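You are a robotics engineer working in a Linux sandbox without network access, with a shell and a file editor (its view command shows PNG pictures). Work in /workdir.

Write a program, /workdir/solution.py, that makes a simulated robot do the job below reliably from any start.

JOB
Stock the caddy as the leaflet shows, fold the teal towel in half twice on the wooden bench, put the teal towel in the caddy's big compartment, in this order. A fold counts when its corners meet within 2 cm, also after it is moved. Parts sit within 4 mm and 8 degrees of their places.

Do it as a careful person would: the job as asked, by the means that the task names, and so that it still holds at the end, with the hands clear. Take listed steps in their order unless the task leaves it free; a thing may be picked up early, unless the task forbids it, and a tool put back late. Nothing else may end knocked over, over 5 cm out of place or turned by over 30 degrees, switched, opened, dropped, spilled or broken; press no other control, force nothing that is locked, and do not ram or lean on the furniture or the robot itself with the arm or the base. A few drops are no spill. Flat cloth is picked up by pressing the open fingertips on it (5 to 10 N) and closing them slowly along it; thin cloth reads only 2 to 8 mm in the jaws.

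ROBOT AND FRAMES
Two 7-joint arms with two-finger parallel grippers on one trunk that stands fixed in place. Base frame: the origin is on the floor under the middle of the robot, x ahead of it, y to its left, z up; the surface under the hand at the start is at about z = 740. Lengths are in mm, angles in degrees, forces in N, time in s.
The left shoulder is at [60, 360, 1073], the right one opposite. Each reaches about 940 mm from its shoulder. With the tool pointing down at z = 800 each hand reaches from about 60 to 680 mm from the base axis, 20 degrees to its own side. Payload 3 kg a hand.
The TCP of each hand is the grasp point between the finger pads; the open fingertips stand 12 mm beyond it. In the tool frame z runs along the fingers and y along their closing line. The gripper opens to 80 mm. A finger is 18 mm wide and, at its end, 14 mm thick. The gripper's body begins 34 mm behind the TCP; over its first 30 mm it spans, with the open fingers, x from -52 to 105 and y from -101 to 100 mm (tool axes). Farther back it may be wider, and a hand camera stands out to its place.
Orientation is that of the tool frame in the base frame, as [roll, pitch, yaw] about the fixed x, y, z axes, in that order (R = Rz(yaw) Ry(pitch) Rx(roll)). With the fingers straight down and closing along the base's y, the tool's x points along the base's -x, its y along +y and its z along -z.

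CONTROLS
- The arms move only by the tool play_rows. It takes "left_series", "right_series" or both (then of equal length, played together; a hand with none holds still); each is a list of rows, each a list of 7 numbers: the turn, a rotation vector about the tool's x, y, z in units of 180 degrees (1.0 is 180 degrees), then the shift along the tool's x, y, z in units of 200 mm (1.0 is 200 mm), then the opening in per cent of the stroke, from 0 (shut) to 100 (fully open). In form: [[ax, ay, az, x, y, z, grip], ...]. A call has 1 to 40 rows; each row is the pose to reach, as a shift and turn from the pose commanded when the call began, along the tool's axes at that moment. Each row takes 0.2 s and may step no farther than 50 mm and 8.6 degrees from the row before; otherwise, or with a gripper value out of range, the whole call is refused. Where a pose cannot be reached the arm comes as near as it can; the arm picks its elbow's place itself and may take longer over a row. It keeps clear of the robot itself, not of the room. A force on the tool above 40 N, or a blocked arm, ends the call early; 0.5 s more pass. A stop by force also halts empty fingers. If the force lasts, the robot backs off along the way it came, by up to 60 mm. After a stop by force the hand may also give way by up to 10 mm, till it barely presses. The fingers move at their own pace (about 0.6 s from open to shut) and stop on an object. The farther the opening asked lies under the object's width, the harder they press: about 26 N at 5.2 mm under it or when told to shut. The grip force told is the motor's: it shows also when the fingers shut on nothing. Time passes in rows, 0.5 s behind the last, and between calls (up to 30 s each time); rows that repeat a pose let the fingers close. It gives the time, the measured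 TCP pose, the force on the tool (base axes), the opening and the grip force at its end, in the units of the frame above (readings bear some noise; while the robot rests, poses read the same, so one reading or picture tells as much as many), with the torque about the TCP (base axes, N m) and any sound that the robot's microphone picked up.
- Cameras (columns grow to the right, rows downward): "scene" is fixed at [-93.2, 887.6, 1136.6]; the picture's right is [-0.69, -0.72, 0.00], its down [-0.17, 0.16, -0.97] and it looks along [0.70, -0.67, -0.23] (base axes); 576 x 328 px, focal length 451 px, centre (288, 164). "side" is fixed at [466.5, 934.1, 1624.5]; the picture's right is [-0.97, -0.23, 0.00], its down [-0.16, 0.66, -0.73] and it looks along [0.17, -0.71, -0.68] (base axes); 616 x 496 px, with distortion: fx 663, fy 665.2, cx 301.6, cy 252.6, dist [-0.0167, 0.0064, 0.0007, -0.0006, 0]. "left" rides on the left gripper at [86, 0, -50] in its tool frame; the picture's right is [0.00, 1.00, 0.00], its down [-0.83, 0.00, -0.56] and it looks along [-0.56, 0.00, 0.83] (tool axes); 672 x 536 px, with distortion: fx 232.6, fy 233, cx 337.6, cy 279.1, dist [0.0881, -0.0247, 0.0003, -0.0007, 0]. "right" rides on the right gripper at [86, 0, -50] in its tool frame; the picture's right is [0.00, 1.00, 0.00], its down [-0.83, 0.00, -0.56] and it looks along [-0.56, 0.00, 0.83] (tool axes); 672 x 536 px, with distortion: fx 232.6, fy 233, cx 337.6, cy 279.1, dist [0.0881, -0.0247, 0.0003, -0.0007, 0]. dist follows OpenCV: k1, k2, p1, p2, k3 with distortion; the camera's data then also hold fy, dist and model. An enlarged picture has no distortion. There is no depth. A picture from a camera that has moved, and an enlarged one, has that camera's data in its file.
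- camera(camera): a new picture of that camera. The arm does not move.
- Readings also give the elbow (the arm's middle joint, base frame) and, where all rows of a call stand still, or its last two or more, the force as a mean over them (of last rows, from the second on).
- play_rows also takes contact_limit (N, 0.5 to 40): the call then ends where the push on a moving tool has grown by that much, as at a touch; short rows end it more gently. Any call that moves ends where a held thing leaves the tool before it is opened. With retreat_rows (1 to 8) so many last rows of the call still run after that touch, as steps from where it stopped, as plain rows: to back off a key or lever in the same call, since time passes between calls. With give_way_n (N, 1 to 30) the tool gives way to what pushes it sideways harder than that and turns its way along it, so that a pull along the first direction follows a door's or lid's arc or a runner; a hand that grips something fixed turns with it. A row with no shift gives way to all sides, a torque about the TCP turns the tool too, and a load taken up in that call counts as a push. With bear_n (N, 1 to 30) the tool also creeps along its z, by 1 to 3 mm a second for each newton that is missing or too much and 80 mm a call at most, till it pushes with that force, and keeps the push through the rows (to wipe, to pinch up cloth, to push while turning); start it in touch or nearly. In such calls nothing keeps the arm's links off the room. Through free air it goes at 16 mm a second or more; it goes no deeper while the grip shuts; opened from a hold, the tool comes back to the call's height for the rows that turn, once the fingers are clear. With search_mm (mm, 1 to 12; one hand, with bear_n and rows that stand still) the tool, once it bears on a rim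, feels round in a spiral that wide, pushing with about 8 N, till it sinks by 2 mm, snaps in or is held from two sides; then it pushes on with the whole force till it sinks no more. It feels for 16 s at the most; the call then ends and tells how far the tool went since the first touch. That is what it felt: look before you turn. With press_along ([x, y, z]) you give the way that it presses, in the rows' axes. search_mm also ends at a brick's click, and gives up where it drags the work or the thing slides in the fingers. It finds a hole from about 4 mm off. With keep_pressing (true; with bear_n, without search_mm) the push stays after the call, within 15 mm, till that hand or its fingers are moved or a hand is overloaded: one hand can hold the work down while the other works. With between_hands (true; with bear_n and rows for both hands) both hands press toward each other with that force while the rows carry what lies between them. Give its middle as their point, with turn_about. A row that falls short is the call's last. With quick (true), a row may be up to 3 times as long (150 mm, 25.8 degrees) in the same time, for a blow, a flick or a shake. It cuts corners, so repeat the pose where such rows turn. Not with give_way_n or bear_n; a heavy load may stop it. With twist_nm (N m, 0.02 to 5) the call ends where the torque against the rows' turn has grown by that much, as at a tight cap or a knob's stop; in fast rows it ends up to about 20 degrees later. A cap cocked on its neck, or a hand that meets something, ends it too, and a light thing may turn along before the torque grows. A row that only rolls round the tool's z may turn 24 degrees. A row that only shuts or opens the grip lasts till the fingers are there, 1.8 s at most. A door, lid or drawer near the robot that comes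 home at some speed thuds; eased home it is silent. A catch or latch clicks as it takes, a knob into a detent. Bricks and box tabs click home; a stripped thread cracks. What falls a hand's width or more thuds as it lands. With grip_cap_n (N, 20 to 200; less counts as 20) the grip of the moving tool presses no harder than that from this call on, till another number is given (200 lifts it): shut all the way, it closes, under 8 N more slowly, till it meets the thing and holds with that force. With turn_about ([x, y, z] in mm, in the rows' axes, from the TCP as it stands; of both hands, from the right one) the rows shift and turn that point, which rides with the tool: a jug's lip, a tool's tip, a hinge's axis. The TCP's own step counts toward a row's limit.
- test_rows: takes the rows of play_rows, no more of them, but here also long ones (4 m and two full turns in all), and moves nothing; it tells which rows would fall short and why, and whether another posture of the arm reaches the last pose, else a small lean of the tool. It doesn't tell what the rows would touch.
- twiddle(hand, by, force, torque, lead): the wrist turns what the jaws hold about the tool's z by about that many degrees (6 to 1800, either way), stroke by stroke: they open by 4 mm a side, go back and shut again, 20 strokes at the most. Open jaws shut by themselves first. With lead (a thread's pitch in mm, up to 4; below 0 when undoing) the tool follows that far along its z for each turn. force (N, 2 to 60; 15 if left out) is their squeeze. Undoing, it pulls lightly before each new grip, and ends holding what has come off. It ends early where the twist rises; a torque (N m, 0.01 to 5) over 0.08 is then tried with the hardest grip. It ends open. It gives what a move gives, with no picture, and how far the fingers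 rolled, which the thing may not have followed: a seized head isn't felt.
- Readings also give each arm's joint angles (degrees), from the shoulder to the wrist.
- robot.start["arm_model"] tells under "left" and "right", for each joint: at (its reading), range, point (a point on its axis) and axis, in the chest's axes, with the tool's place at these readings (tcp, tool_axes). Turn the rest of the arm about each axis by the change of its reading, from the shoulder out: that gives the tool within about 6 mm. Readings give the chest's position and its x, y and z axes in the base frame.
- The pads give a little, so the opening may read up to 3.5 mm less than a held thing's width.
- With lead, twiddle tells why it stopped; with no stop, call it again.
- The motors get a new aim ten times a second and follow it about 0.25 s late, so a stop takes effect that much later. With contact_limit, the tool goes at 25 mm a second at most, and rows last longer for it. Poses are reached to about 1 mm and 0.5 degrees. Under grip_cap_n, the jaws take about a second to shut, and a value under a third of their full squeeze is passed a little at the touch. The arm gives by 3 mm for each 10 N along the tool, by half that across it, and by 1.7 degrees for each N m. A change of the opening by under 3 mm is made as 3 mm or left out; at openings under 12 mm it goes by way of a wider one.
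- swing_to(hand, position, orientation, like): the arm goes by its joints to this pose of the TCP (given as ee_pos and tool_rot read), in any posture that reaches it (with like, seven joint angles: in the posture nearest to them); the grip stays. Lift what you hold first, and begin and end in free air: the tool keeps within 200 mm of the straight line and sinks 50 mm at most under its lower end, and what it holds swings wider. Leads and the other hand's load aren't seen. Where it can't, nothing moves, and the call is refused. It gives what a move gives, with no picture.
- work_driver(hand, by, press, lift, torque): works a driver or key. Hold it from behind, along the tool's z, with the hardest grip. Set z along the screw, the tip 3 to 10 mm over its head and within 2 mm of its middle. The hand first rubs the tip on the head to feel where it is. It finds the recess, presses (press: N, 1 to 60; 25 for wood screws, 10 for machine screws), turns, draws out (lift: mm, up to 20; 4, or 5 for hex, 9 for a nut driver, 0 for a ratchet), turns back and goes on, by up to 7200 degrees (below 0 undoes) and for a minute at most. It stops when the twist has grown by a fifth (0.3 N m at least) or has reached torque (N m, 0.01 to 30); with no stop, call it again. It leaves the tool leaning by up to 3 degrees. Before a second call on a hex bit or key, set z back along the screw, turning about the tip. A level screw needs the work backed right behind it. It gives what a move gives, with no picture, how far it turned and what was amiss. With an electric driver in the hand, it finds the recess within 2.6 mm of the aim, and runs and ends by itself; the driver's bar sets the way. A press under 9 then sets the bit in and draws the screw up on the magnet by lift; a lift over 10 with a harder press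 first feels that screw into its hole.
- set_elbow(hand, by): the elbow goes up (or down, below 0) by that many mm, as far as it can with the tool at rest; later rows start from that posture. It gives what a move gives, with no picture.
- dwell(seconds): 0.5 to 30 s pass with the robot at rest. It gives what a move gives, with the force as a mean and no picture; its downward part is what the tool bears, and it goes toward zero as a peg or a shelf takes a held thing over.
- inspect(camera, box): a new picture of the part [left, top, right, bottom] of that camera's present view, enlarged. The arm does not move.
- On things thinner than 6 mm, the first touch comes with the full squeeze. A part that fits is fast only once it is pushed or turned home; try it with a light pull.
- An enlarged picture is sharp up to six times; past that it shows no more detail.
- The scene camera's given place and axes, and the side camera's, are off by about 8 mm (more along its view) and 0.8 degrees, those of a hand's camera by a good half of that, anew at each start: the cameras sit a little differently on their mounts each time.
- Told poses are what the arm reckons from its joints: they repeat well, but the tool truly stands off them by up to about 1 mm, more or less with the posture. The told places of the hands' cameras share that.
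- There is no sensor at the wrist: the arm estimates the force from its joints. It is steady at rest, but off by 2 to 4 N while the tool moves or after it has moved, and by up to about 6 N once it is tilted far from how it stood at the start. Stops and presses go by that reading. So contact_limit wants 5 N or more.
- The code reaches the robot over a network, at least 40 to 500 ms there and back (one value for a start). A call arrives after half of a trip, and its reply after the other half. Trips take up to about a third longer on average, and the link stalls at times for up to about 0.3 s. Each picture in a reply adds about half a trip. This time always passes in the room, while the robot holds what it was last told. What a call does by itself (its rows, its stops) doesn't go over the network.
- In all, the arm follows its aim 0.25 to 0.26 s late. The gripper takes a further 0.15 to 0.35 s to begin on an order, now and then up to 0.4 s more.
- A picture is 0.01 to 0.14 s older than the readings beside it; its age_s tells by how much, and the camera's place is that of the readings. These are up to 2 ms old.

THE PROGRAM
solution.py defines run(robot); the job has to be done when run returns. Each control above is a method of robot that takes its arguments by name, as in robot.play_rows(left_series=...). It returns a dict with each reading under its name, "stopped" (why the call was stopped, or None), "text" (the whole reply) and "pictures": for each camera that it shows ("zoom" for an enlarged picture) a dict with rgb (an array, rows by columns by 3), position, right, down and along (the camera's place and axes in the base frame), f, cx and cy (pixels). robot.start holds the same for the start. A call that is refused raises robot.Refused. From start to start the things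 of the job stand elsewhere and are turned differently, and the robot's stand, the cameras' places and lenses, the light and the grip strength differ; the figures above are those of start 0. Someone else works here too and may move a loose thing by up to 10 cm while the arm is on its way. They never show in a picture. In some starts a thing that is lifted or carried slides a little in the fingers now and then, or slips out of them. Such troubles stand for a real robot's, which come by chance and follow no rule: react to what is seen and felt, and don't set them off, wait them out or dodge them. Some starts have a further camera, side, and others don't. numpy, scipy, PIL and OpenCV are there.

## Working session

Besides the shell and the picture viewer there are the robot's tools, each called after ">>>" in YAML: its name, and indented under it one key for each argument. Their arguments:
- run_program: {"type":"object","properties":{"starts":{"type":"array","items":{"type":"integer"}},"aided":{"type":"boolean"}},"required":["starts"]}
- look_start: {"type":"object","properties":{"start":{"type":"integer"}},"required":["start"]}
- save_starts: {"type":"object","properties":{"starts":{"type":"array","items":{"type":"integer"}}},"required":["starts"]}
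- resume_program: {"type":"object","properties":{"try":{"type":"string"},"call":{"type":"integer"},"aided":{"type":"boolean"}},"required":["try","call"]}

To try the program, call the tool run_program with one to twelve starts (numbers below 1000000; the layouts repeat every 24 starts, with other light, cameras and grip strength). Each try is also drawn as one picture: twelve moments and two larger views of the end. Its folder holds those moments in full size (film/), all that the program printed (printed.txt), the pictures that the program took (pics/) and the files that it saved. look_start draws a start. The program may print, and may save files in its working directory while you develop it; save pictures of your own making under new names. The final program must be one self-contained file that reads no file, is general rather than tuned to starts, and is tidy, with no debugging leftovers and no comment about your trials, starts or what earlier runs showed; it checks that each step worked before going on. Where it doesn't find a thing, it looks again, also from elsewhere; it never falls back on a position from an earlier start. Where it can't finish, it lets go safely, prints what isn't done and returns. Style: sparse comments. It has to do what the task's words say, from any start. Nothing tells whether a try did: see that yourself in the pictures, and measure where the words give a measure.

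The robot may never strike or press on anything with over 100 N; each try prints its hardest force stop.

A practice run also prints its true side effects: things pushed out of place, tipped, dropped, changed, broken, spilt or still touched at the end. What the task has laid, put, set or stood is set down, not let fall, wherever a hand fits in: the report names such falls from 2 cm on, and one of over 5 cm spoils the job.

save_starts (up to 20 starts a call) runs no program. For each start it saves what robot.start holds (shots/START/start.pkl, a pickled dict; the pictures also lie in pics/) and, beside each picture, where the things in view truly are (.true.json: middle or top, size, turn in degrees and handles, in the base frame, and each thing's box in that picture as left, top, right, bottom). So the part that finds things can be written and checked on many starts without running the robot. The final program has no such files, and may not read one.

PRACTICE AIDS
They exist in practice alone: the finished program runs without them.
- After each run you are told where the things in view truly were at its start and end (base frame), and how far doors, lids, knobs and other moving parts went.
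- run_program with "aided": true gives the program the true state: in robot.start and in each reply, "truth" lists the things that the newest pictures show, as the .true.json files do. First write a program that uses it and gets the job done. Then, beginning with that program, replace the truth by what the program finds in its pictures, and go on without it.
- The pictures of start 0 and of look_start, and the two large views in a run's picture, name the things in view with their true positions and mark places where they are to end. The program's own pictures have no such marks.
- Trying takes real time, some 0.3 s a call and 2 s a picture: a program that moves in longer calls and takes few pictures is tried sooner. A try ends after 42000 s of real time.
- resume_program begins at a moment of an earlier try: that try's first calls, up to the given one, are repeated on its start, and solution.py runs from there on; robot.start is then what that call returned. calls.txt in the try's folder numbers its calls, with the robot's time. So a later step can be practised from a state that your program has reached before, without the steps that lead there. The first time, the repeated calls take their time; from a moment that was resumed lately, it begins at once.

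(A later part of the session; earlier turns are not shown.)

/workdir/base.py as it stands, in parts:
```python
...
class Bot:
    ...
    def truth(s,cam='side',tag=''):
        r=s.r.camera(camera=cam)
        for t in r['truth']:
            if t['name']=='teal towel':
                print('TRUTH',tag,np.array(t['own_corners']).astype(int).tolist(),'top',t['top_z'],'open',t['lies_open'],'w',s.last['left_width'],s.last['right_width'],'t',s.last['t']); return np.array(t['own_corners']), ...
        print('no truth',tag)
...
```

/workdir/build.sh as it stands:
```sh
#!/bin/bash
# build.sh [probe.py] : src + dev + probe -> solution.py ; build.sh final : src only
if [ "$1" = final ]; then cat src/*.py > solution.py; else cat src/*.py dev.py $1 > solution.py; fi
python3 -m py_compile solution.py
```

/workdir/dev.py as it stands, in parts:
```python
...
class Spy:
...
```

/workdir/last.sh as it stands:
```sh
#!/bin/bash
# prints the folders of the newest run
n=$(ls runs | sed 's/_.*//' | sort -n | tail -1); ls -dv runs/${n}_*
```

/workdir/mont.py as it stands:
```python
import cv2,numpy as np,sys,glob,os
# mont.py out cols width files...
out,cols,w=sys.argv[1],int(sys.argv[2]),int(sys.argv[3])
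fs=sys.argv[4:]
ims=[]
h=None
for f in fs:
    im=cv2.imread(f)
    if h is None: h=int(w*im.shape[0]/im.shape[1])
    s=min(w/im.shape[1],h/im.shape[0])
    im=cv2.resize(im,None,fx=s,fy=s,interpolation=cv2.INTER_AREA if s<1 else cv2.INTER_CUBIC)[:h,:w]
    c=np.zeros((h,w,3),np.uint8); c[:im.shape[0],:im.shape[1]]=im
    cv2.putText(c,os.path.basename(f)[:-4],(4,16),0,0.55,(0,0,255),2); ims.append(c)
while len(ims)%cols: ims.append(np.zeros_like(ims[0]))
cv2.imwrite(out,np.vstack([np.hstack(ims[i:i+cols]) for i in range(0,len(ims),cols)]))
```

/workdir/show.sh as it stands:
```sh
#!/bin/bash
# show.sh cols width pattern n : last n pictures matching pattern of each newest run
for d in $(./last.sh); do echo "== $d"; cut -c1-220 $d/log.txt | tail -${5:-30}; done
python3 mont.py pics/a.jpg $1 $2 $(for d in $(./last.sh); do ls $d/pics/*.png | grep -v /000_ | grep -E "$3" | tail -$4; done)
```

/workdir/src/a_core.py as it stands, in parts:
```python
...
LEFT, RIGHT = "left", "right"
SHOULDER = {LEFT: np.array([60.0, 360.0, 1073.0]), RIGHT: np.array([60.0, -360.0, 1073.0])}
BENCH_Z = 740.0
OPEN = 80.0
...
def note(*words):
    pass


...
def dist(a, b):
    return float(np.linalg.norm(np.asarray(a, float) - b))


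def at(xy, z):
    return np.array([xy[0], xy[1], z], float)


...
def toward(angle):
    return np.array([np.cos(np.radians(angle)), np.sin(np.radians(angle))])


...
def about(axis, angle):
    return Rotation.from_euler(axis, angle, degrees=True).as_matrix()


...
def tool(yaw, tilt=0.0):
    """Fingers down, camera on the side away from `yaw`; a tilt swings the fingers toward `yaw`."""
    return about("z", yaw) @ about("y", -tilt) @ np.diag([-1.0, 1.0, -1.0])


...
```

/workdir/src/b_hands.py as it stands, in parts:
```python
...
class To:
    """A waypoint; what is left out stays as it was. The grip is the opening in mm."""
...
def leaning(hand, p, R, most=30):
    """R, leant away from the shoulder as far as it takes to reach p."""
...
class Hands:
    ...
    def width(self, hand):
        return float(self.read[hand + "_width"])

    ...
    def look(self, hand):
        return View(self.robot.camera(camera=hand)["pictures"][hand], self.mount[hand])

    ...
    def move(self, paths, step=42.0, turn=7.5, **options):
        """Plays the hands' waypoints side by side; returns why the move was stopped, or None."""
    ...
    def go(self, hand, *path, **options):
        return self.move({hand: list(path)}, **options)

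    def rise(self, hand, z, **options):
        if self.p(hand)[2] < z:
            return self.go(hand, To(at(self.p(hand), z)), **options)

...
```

View /workdir/pics/a.jpg

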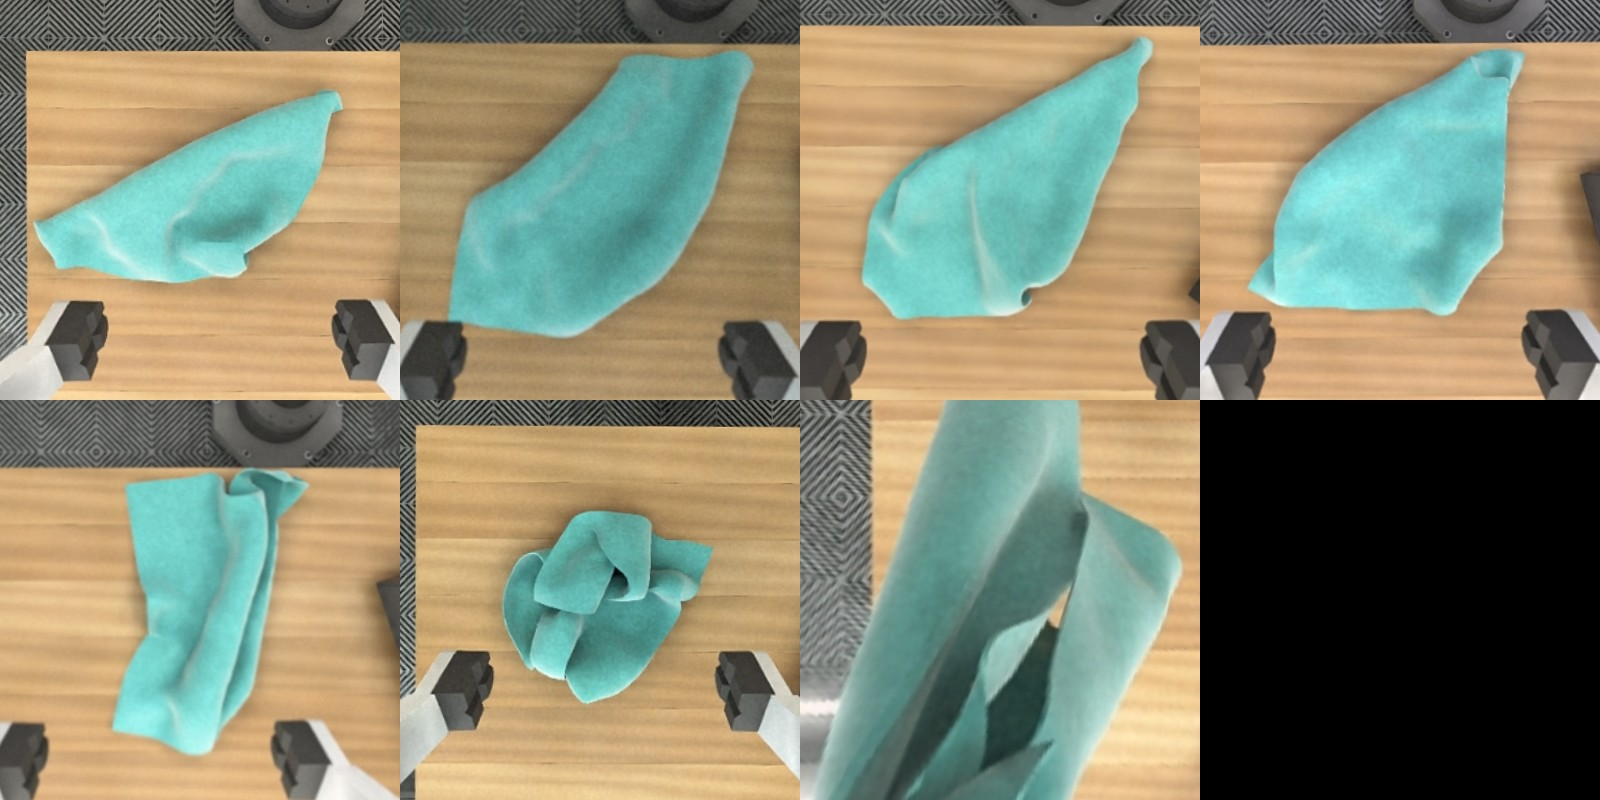

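```bash
cd /workdir && cat > lq2.py <<'E'

def slanted(azimuth, pitch, camera):
    """Fingers toward `azimuth`, `pitch` below level, one above the other; camera on their left (1) or right (-1)."""
    z = np.array([*toward(azimuth) * np.cos(np.radians(pitch)), -np.sin(np.radians(pitch))])
    x = at(toward(azimuth + 90 * camera), 0)
    return np.column_stack([x, np.cross(z, x), z])

def corners_true(h, cam=RIGHT):
    h.robot.camera(camera=cam)
    return np.array(h.robot.truth["teal towel"]["own_corners"])

def slide(h, hand, a, b, R, turn=0.0, opening=0.0, level=BENCH_Z):
    h.go(hand, To(at(a, level + 60), R, opening))
    h.go(hand, To(at(a, level + 17)), step=22)
    down = [float(v) for v in -R[2]]
    h.go(hand, To(), To(), To(), bear_n=6, press_along=down)
    now = h.now(hand)
    h.go(hand, To(at(b, now.p[2]), about("z", turn) @ R), step=10, turn=4, bear_n=6, press_along=down)
    note("slid", h.p(hand), h.read[hand + "_ft_force"])
    h.rise(hand, level + 60)

def top_view(h, xy, z=980):
    p = at(xy, z)
    h.rise(RIGHT, 850)
    h.go(RIGHT, To(p, leaning(RIGHT, p, tool(0, -25)), OPEN))
    return h.look(RIGHT)

def gaps(cs):
    note("GAPS", sorted(round(dist(cs[i, :2], cs[j, :2])) for i in range(4) for j in range(i)))
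E
cat > q5.py <<'E'
def run(robot):
    robot = Spy(robot); h = Hands(robot)
    c0 = np.array([525., -415.]); x0, y0 = c0
    yl = y0 + 310; span = 218
    def both(*xz):
        h.move({LEFT: [To([x0 + x, yl, z], tool(-45, t)) for x, z, t, _ in xz],
                RIGHT: [To([x0 + x, yl - span, z], tool(0, t) @ tool(0).T @ tool(45)) for x, z, _, t in xz]}, step=26)
    both((-80, 1060, 50, -20), (-80, 930, 45, -25), (40, 915, 45, -25), (120, 880, 40, -15), (150, 810, 30, 0))
    h.move({s: [To(grip=60)] * 3 for s in SHOULDER})
    h.move({LEFT: [To(h.p(LEFT) + [-20, 20, 80]), To([x0 - 110, y0 + 480, 930], slanted(-65, 50, -1))], RIGHT: [To(h.p(RIGHT) + [0, 0, 80]), To(at(c0 + [110, 170], 930), tool(0, -25), OPEN)]})
    cs = corners_true(h); near = cs[np.argsort(cs[:, 0])[:2]]; B, A = near[np.argsort(-near[:, 1])][:, :2]
    slide(h, RIGHT, B + [55, -30], np.array([x0 - 40, y0 + 325]) + [55, -30], tool(0))
    top_view(h, c0 + [110, 170], 930); cs = corners_true(h); near = cs[np.argsort(cs[:, 0])[:2]]; B, A = near[np.argsort(-near[:, 1])][:, :2]
    slide(h, RIGHT, A + [55, 30], np.array([x0 - 40, max(A[1], B[1] - 285)]) + [55, 30], tool(0))
    top_view(h, c0 + [110, 170], 930); cs = corners_true(h); near = cs[np.argsort(cs[:, 0])[:2]]; B, A = near[np.argsort(-near[:, 1])]
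    ways = {}
    for hand, tip, s in ((LEFT, B, -1), (RIGHT, A, 1)):
        R = slanted(60 * s, 40, s); g = tip + [15, 17 * s, 4]; back = at(toward(60 * s), 0)
        ways[hand] = [To(g - back * 70 + [-20, 0, 90], R, 44), To(g - back * 55 - [0, 0, 2]), To(g - [0, 0, 2]), To(g + [0, 0, 4])]
    h.move({k: v[:1] for k, v in ways.items()}); h.move({k: v[1:] for k, v in ways.items()}, step=22)
    note(h.read["left_joint angles"], h.read["right_joint angles"])
    h.look(LEFT); h.look(RIGHT)
    h.move({s: [To(grip=0)] * 3 for s in SHOULDER}); note("held", h.width(LEFT), h.width(RIGHT))
    h.look(LEFT); h.look(RIGHT)
    def both(*xz, span=258):
        h.move({LEFT: [To([x0 + x, yl, z], slanted(-60, t, -1)) for x, z, t in xz],
                RIGHT: [To([x0 + x, yl - span, z], slanted(60, t, 1)) for x, z, t in xz]}, step=30)
    both((-10, 830, 45), (0, 1070, 50))
    note(h.read["left_joint angles"], h.read["right_joint angles"], h.read["left_ft_force"], h.read["right_ft_force"])
    h.robot.camera(camera="side")
    both((-70, 1060, 50), (-70, 930, 55), (40, 915, 55), (130, 900, 55))
    h.look(LEFT); h.look(RIGHT); h.robot.camera(camera="side")
E
cat lq2.py q5.py > q.py; ./build.sh q.py
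```

```text
(no output)
```

>>> resume_program:
  try: "runs/012_start20"
  call: 27
  aided: true

```text
start 20: the program ran to its end; ended at 101 s after 35 calls; force stops 1, the hardest at 40 N; side effects: none; picture: runs/014_start20/film.png
truly, at the start (base frame, mm): grey caddy middle [748.0, 154.0, 762.0], turned -124.0 degrees; green brush middle [652.0, 475.0, 758.0], turned -90.0 degrees; red brush middle [652.0, 435.0, 758.0], turned -90.0 degrees; yellow brush middle [652.0, 395.0, 758.0], turned -90.0 degrees; orange bottle middle [855.0, 454.0, 805.0], turned -99.0 degrees; blue bottle middle [858.0, 401.0, 805.0], turned -90.0 degrees; purple jar middle [784.0, 399.0, 768.0], turned -90.0 degrees; pink jar middle [784.0, 471.0, 768.0], turned -90.0 degrees; teal towel middle [675.0, -213.0, 759.0], its own corners [[693.0, -212.0, 741.0], [728.0, -285.0, 741.0], [656.0, -280.0, 775.0], [610.0, -79.0, 741.0]], 32% lying open; wooden bench top [930.0, 200.0, 740.0], turned -90.0 degrees; caddy's big compartment top [744.0, 199.0, 744.0], turned -124.0 degrees
truly, at the end (base frame, mm): grey caddy middle [748.0, 154.0, 762.0], turned -124.0 degrees; green brush middle [652.0, 475.0, 758.0], turned -90.0 degrees; red brush middle [652.0, 435.0, 758.0], turned -90.0 degrees; yellow brush middle [652.0, 395.0, 758.0], turned -90.0 degrees; orange bottle middle [855.0, 454.0, 805.0], turned -99.0 degrees; blue bottle middle [858.0, 401.0, 805.0], turned -90.0 degrees; purple jar middle [784.0, 399.0, 768.0], turned -90.0 degrees; pink jar middle [784.0, 471.0, 768.0], turned -90.0 degrees; teal towel middle [606.0, -224.0, 741.0], its own corners [[478.0, -90.0, 735.0], [584.0, -99.0, 743.0], [639.0, -371.0, 766.0], [508.0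, -364.0, 706.0]], 64% lying open; wooden bench top [930.0, 200.0, 740.0], turned -90.0 degrees; caddy's big compartment top [744.0, 199.0, 744.0], turned -124.0 degrees
```

```bash
cd /workdir; ./show.sh 4 480 "png" 12 40
```

```text
== runs/014_start20
  4  67.1   TRUTH right [[575,-39,741],[672,-78,743],[654,-356,767],[506,-325,740]] top 767.0 open 0.72
  8  74.0 slid [542,-119,754] [1.5,0.7,5.2]
 12  77.7   TRUTH right [[478,-105,748],[582,-107,743],[662,-363,766],[507,-367,738]] top 766.0 open 0.66
 13  77.7   TRUTH right [[478,-105,748],[582,-107,743],[662,-363,766],[507,-367,738]] top 766.0 open 0.66
 17  82.8 slid [542,-337,754] [1.2,-2.3,7.9]
 21  86.3   TRUTH right [[478,-90,735],[584,-99,743],[639,-371,766],[507,-365,707]] top 766.0 open 0.64
 22  86.3   TRUTH right [[478,-90,735],[584,-99,743],[639,-371,766],[507,-365,707]] top 766.0 open 0.64
 24  91.0 stopped stopped in row 7 (right hand): the force on the tool passed its limit at 40 N (the readings are from after the stop); the commanded pose is now the measured one
 24  91.0 [-82,-57,132,124,153,47,-36] [-4,38,-13,136,100,56,-79]
 25  91.0   TRUTH left [[478,-90,735],[584,-99,743],[639,-371,766],[513,-363,704]] top 766.0 open 0.63
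 26  91.0   TRUTH right [[478,-90,735],[584,-99,743],[639,-371,766],[513,-363,704]] top 766.0 open 0.63
 27  92.8 held 0.0 0.0
 28  92.8   TRUTH left [[478,-90,735],[584,-99,743],[639,-371,766],[508,-364,706]] top 766.0 open 0.64
 29  92.8   TRUTH right [[478,-90,735],[584,-99,743],[639,-371,766],[508,-364,706]] top 766.0 open 0.64
 30  96.3 [-65,-24,106,119,72,30,23] [1,-19,-11,144,47,50,-10] [-2,1.9,1] [-0.6,-2.3,-3.7]
 31  96.3   TRUTH side [[478,-90,735],[584,-99,743],[639,-371,766],[508,-364,706]] top 766.0 open 0.64
 33 100.2   TRUTH left [[478,-90,735],[584,-99,743],[639,-371,766],[508,-364,706]] top 766.0 open 0.64
 34 100.2   TRUTH right [[478,-90,735],[584,-99,743],[639,-371,766],[508,-364,706]] top 766.0 open 0.64
 35 100.2   TRUTH side [[478,-90,735],[584,-99,743],[639,-371,766],[508,-364,706]] top 766.0 open 0.64
```

View /workdir/pics/a.jpg

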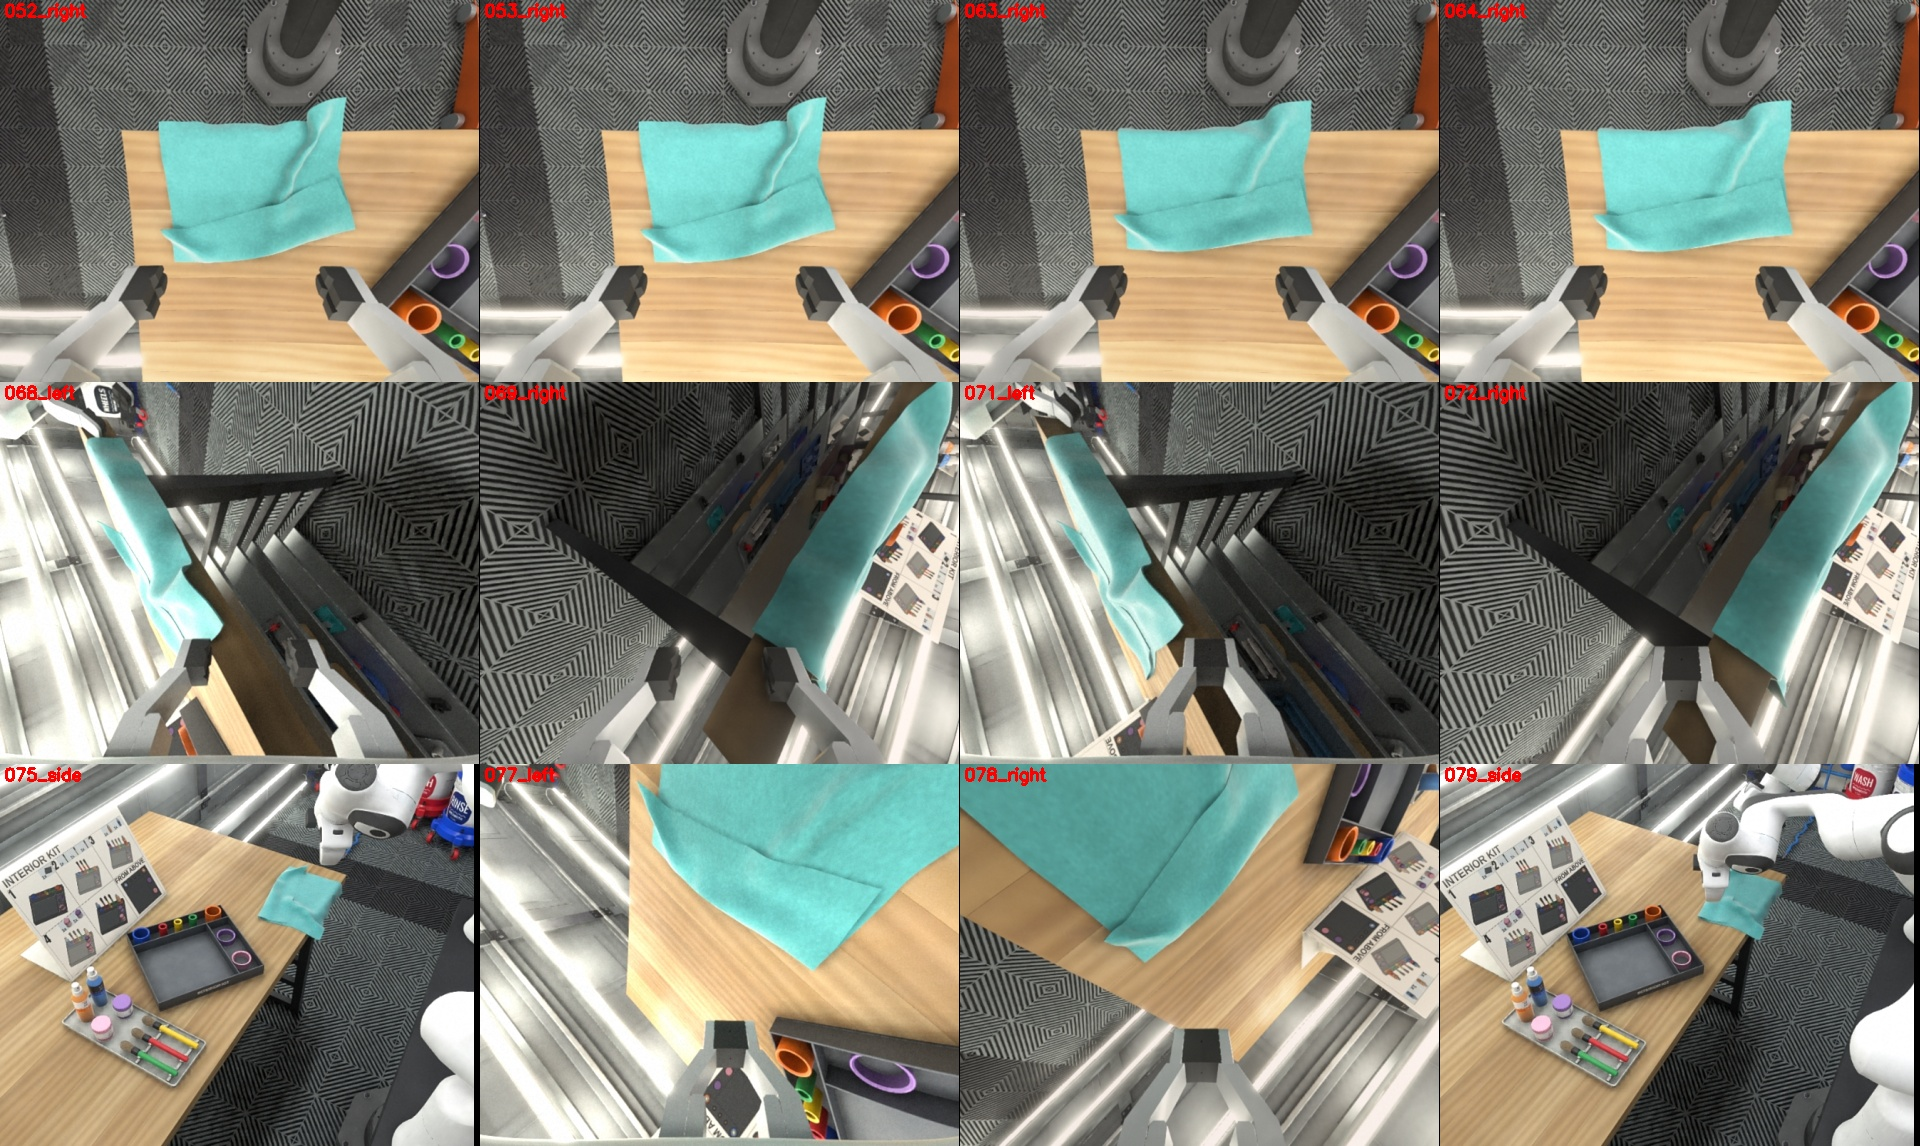

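```bash
cd /workdir && ls && wc -l src/*.py *.py
```

```text
__pycache__
base.py
build.sh
dev.py
ik.py
last.sh
lib4.py
lq1.py
lq2.py
mk.sh
mont.py
p1.py
p2.py
p3.py
p4.py
p5.py
pics
q.py
q1.py
q2.py
q3.py
q4.py
q5.py
runs
shots
show.sh
solution.py
src
start0
t_ik.py
t_out.py
tl.py
tl2.py
vw.py
  138 src/a_core.py
  123 src/b_hands.py
   82 src/c_outline.py
   72 base.py
   33 dev.py
   38 ik.py
   54 lib4.py
   91 lq1.py
   29 lq2.py
   15 mont.py
   18 p1.py
   26 p2.py
   16 p3.py
   37 p4.py
   56 p5.py
   61 q.py
   95 q1.py
    8 q2.py
   47 q3.py
   24 q4.py
   32 q5.py
  437 solution.py
   10 t_ik.py
   16 t_out.py
   14 tl.py
    6 tl2.py
   11 vw.py
 1589 total
```

```bash
cd /workdir && cat src/a_core.py src/b_hands.py src/c_outline.py dev.py build.sh
```

```text
"""Stock the caddy as its leaflet shows, fold the teal towel twice and put it into the caddy."""
import cv2
import numpy as np
from scipy import ndimage
from scipy.optimize import least_squares
from scipy.spatial.transform import Rotation

LEFT, RIGHT = "left", "right"
SHOULDER = {LEFT: np.array([60.0, 360.0, 1073.0]), RIGHT: np.array([60.0, -360.0, 1073.0])}
BENCH_Z = 740.0
OPEN = 80.0
UP = np.array([0.0, 0.0, 1.0])
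CAMERA_AT = np.array([86.0, 0.0, -50.0])


class Failed(Exception):
    pass


def note(*words):
    pass


# ---------------------------------------------------------------- geometry

def unit(v):
    v = np.asarray(v, float)
    return v / max(np.linalg.norm(v), 1e-9)


def dist(a, b):
    return float(np.linalg.norm(np.asarray(a, float) - b))


def at(xy, z):
    return np.array([xy[0], xy[1], z], float)


def heading(v):
    return float(np.degrees(np.arctan2(v[1], v[0])))


def toward(angle):
    return np.array([np.cos(np.radians(angle)), np.sin(np.radians(angle))])


def leftward(v):
    return np.array([-v[1], v[0]])


def wrap(angle):
    return (angle + 180.0) % 360.0 - 180.0


def about(axis, angle):
    return Rotation.from_euler(axis, angle, degrees=True).as_matrix()


def turn_between(a, b):
    return float(np.degrees(Rotation.from_matrix(a.T @ b).magnitude()))


def tool(yaw, tilt=0.0):
    """Fingers down, camera on the side away from `yaw`; a tilt swings the fingers toward `yaw`."""
    return about("z", yaw) @ about("y", -tilt) @ np.diag([-1.0, 1.0, -1.0])


# ---------------------------------------------------------------- pictures

class View:
    """A picture with its camera. `mount` corrects the camera's place and turn, in its own axes."""

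    def __init__(self, picture, mount=None):
        self.rgb = np.ascontiguousarray(picture["rgb"][:, :, :3])
        self.told_at = np.array(picture["position"], float)
        axes = np.array([picture["right"], picture["down"], picture["along"]], float).T
        self.told_axes = Rotation.from_matrix(axes).as_matrix()
        self.f = np.array([picture["f"], picture.get("fy", picture["f"])], float)
        self.c = np.array([picture["cx"], picture["cy"]], float) - 0.5
        self.lens = np.array(picture.get("dist", np.zeros(5)), float)
        self.remount(np.zeros(6) if mount is None else mount)

    def remount(self, mount):
        self.eye = self.told_at + self.told_axes @ mount[:3]
        self.axes = self.told_axes @ Rotation.from_rotvec(mount[3:], degrees=True).as_matrix()

    def project(self, points):
        q = (np.asarray(points, float) - self.eye) @ self.axes
        depth = np.maximum(q[..., 2], 1e-3)
        x, y = q[..., 0] / depth, q[..., 1] / depth
        r2 = np.minimum(x * x + y * y, 4.0)
        k1, k2, p1, p2, k3 = self.lens
        gain = 1 + r2 * (k1 + r2 * (k2 + r2 * k3))
        u = x * gain + 2 * p1 * x * y + p2 * (r2 + 2 * x * x)
        v = y * gain + p1 * (r2 + 2 * y * y) + 2 * p2 * x * y
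        return np.stack([u, v], -1) * self.f + self.c

    def rays(self, pixels):
        pixels = np.asarray(pixels, float)
        k = np.array([[self.f[0], 0, self.c[0]], [0, self.f[1], self.c[1]], [0, 0, 1]])
        xy = cv2.undistortPoints(pixels.reshape(-1, 1, 2), k, self.lens).reshape(-1, 2)
        d = np.column_stack([xy, np.ones(len(xy))]) @ self.axes.T
        return (d / np.linalg.norm(d, axis=1, keepdims=True)).reshape(pixels.shape[:-1] + (3,))

    def on_level(self, pixels, z):
        d = self.rays(pixels)
        return self.eye + d * ((z - self.eye[2]) / np.minimum(d[..., 2], -1e-3))[..., None]

    def sample(self, image, points):
        uv = self.project(points).astype(np.float32)
        return cv2.remap(image, uv[..., 0], uv[..., 1], cv2.INTER_LINEAR, borderValue=0)


class Plan:
    """A grid on the bench: rows run along x, columns along y."""

    def __init__(self, low, high, pitch=1.0):
        self.low, self.pitch = np.array(low, float), pitch
        self.xy = np.stack(np.meshgrid(np.arange(low[0], high[0], pitch), np.arange(low[1], high[1], pitch),
                                       indexing="ij"), -1)

    def draw(self, view, image, z):
        return view.sample(image, np.dstack([self.xy, np.full(self.xy.shape[:2], z)]))

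    def outline(self, mask):
        contours, _ = cv2.findContours(mask.astype(np.uint8), cv2.RETR_EXTERNAL, cv2.CHAIN_APPROX_NONE)
        if not contours:
            return None
        line = max(contours, key=cv2.contourArea)[:, 0, ::-1] * self.pitch + self.low
        return line if cv2.contourArea(line.astype(np.float32), True) > 0 else line[::-1]


def tealness(rgb):
    """Above 0.5 where the picture shows the towel."""
    r, g, b = cv2.split(cv2.GaussianBlur(rgb.astype(np.float32), (0, 0), 0.7))
    green = (g - r) / (g + r + 12)
    blue = (b - g) / (b + g + 12)
    return np.clip(np.minimum(green / 0.24, np.minimum((0.17 - blue) / 0.12, (blue + 0.26) / 0.16)), 0, 1)


# ---------------------------------------------------------------- moving

class To:
    """A waypoint; what is left out stays as it was. The grip is the opening in mm."""

    def __init__(self, p=None, R=None, grip=None):
        self.p, self.R, self.grip = None if p is None else np.array(p, float), R, grip

    def after(self, last):
        return To(*(old if new is None else new for new, old in
                    ((self.p, last.p), (self.R, last.R), (self.grip, last.grip))))


def between(a, b, share):
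    turn = Rotation.from_matrix(a.R.T @ b.R).as_rotvec() * share
    return To(a.p + (b.p - a.p) * share, a.R @ Rotation.from_rotvec(turn).as_matrix(), b.grip)


def wrist(hand, p, R):
    """Where the wrist stands when it is as near to the shoulder as this pose allows."""
    axis = R[:, 2]
    flange = p - 207 * axis
    back = SHOULDER[hand] - flange
    return flange + 88 * unit(back - axis * (back @ axis))


def slack(hand, p, R):
    """How much farther the arm could stretch."""
    return 712 - dist(wrist(hand, np.asarray(p, float), R), SHOULDER[hand])


def leaning(hand, p, R, most=30):
    """R, leant away from the shoulder as far as it takes to reach p."""
    out = heading(p[:2] - SHOULDER[hand][:2])
    for lean in range(0, most + 1, 3):
        leant = about("z", out) @ about("y", -lean) @ about("z", -out) @ R
        if slack(hand, p, leant) > 8:
            break
    return leant


class Hands:
    def __init__(self, robot):
        self.robot = robot
        self.read = robot.start if "t" in robot.start else robot.dwell(seconds=0.5)
        self.grip = {h: min(self.width(h), OPEN) if self.width(h) > 12 else 0.0 for h in SHOULDER}
        self.sunk = {h: np.zeros(3) for h in SHOULDER}
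        self.mount = {h: np.zeros(6) for h in SHOULDER}

    def p(self, hand):
        return np.array(self.read[hand + "_ee_pos"], float)

    def R(self, hand):
        return about("xyz", self.read[hand + "_tool_rot"])

    def width(self, hand):
        return float(self.read[hand + "_width"])

    def now(self, hand):
        return To(self.p(hand) + self.sunk[hand], self.R(hand), self.grip[hand])

    def look(self, hand):
        return View(self.robot.camera(camera=hand)["pictures"][hand], self.mount[hand])

    def steps(self, paths, step, turn):
        last = {h: self.now(h) for h in paths}
        steps = {h: [] for h in paths}
        for k in range(max(map(len, paths.values()))):
            aim = {h: (path[k] if k < len(path) else To()).after(last[h]) for h, path in paths.items()}
            n = max(max(dist(aim[h].p, last[h].p) / step, turn_between(aim[h].R, last[h].R) / turn) for h in paths)
            n = max(int(np.ceil(n)), 1)
            for h in paths:
                steps[h] += [between(last[h], aim[h], i / n) for i in range(1, n + 1)]
            last = aim
        return steps

    def rows(self, hand, steps):
        now = self.now(hand)
        return [[float(v) for v in (*Rotation.from_matrix(now.R.T @ s.R).as_rotvec() / np.pi,
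                                    *now.R.T @ (s.p - now.p) / 200, s.grip * 100 / OPEN)] for s in steps]

    def move(self, paths, step=42.0, turn=7.5, **options):
        """Plays the hands' waypoints side by side; returns why the move was stopped, or None."""
        steps = self.steps(paths, step, turn)
        total = len(next(iter(steps.values())))
        for first in range(0, total, 38):
            part = {h: s[first:first + 38] for h, s in steps.items()}
            series = {h + "_series": self.rows(h, s) for h, s in part.items()}
            self.read = self.robot.play_rows(**series, **options)
            for h, s in part.items():
                self.grip[h] = s[-1].grip
                way = self.R(h) @ options.get("press_along", UP)
                self.sunk[h] = way * 0.33 * options.get("bear_n", 0)
            if self.read["stopped"]:
                note("stopped", self.read["stopped"])
                return self.read["stopped"]
        for h, s in steps.items():
            if not options and dist(self.p(h), s[-1].p) > 8:
                note("short", h, s[-1].p, self.p(h), self.read[h + "_joint angles"])
                return "out of reach"
        return None

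    def go(self, hand, *path, **options):
        return self.move({hand: list(path)}, **options)

    def rise(self, hand, z, **options):
        if self.p(hand)[2] < z:
            return self.go(hand, To(at(self.p(hand), z)), **options)

    def set_grip(self, hand, grip):
        self.go(hand, *[To(grip=grip)] * 3)
        return self.width(hand)

    def pinch(self, hand, xy, R, opening=70.0, level=BENCH_Z):
        """Presses the open fingertips on cloth and closes them slowly; returns the width held."""
        self.go(hand, To(at(xy, level + 60), R, opening))
        self.go(hand, To(at(xy, level + 17)), step=22)
        closing = [To(grip=g) for g in [opening, *np.linspace(opening, 0, 9)]]
        self.go(hand, *closing, bear_n=7, press_along=[float(v) for v in -R[2]])
        note("pinch", hand, xy, self.p(hand)[2], self.width(hand))
        return self.width(hand)


# ---------------------------------------------------------------- the towel's outline

def resample(line, step=2.0):
    closed = np.vstack([line, line[:1]])
    closed = ndimage.gaussian_filter1d(closed[:-1].astype(float), 1.5, axis=0, mode="wrap")
    closed = np.vstack([closed, closed[:1]])
    s = np.r_[0, np.cumsum(np.linalg.norm(np.diff(closed, axis=0), axis=1))]
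    t = np.arange(0, s[-1], step)
    return np.column_stack([np.interp(t, s, closed[:, 0]), np.interp(t, s, closed[:, 1])])


def fit_line(points):
    middle = points.mean(0)
    way = np.linalg.svd(points - middle, full_matrices=False)[2][0]
    way = way if way @ (points[-1] - points[0]) > 0 else -way
    return middle, way, float(np.abs((points - middle) @ leftward(way)).max())


def crossing(p, u, q, v):
    return p + u * ((q - p) @ leftward(v)) / (u @ leftward(v))


class Outline:
    """The towel's outline on the bench, counterclockwise, a point every 2 mm."""

    def __init__(self, line):
        self.points = resample(line)
        self.area = float(cv2.contourArea(self.points.astype(np.float32)))
        m = cv2.moments(self.points.astype(np.float32))
        self.middle = np.array([m["m10"], m["m01"]]) / max(m["m00"], 1e-6)

    def run(self, index, start, end):
        """The points from `start` to `end` mm along the outline, counted from a point."""
        steps = np.arange(start // 2, end // 2, 1 if end > start else -1).astype(int)
        return self.points[(index + steps) % len(self.points)]

    def depth(self, p):
        return cv2.pointPolygonTest(self.points.astype(np.float32), (float(p[0]), float(p[1])), True)

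    def straight(self, index, side):
        """How far an edge runs on from a corner without a kink."""
        length = 40
        while length < 320:
            if fit_line(self.run(index, side * 6, side * (length + 10)))[2] > 3 + 0.035 * length:
                break
            if fit_line(self.run(index, side * (length - 30), side * (length + 10)))[2] > 3.5:
                break
            length += 6
        return length

    def corners(self):
        """Sharp corners between straight edges, the likeliest true corner first."""
        p = self.points
        ahead, behind = np.roll(p, -9, 0) - p, p - np.roll(p, 9, 0)
        bend = np.degrees(np.arctan2(behind[:, 0] * ahead[:, 1] - behind[:, 1] * ahead[:, 0], (ahead * behind).sum(1)))
        found = []
        for i in np.flatnonzero((bend > 50) & (bend == ndimage.maximum_filter1d(bend, 17, mode="wrap"))):
            (pa, ua, ra), (pb, ub, rb) = fit_line(self.run(i, 6, 36)), fit_line(self.run(i, -6, -36))
            angle = np.degrees(np.arccos(np.clip(ua @ ub, -1, 1)))
            if not 35 < angle < 135:
                continue
            tip = crossing(pa, ua, pb, ub)
            edges = {side: self.straight(i, side) for side in (1, -1)}
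            doubt = abs(angle - 85) / 15 + dist(tip, p[i]) / 3 + (ra + rb) / 2
            score = (min(max(edges.values()), 120) + min(min(edges.values()), 120)) / 50 - doubt
            found.append(dict(index=i, tip=tip, inward=unit(ua + ub), angle=angle, edges=edges, score=score))
        return sorted(found, key=lambda c: -c["score"])

    def edge_at(self, index, along):
        """The edge's point `along` mm from a point, and the way into the cloth there."""
        middle, way, _ = fit_line(self.run(index, along - 34, along + 34))
        return middle, leftward(way)


def towel_outline(view, plan):
    mask = plan.draw(view, tealness(view.rgb), BENCH_Z + 2) > 0.4
    line = plan.outline(cv2.morphologyEx(mask.astype(np.uint8), cv2.MORPH_OPEN, np.ones((3, 3), np.uint8)))
    if line is None or cv2.contourArea(line.astype(np.float32)) < 4000:
        return None
    return Outline(line)


# ---------------------------------------------------------------- DEV ONLY
import time as _time
_LOG = open("log.txt", "w")
def _fmt(w):
    if isinstance(w, (np.ndarray, list, tuple)):
        try:
            a = np.array(w, float)
            return str(np.round(a, 1 if np.abs(a).max() < 100 else 0).tolist()).replace(".0,", ",").replace(".0]", "]").replace(" ", "")
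        except Exception:
            return str(w)
    return "%.1f" % w if isinstance(w, (float, np.floating)) else str(w)
class Spy:
    me = None
    def __init__(s, robot):
        s._r = robot; s.start = robot.start; s.Refused = robot.Refused; s.n = 0; s.t = robot.start.get("t", 0)
        s.truth = {t["name"]: t for t in robot.start.get("truth", [])}; Spy.me = s
    def __getattr__(s, k):
        f = getattr(s._r, k)
        def call(**kw):
            r = f(**kw); s.n += 1; s.t = r.get("t", s.t)
            if k in ("camera", "inspect"):
                for t in r.get("truth", []):
                    s.truth[t["name"]] = t
                    if t["name"] == "teal towel" and DEV_TOWEL:
                        note("  TRUTH", kw["camera"], t["own_corners"], "top", t["top_z"], "open", str(t["lies_open"]))
            return r
        return call
DEV_TOWEL = True
def note(*words):
    s = Spy.me
    print("%3d %5.1f" % (s.n, s.t) if s else "", *map(_fmt, words), file=_LOG, flush=True)
#!/bin/bash
# build.sh [probe.py] : src + dev + probe -> solution.py ; build.sh final : src only
if [ "$1" = final ]; then cat src/*.py > solution.py; else cat src/*.py dev.py $1 > solution.py; fi
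python3 -m py_compile solution.py
```

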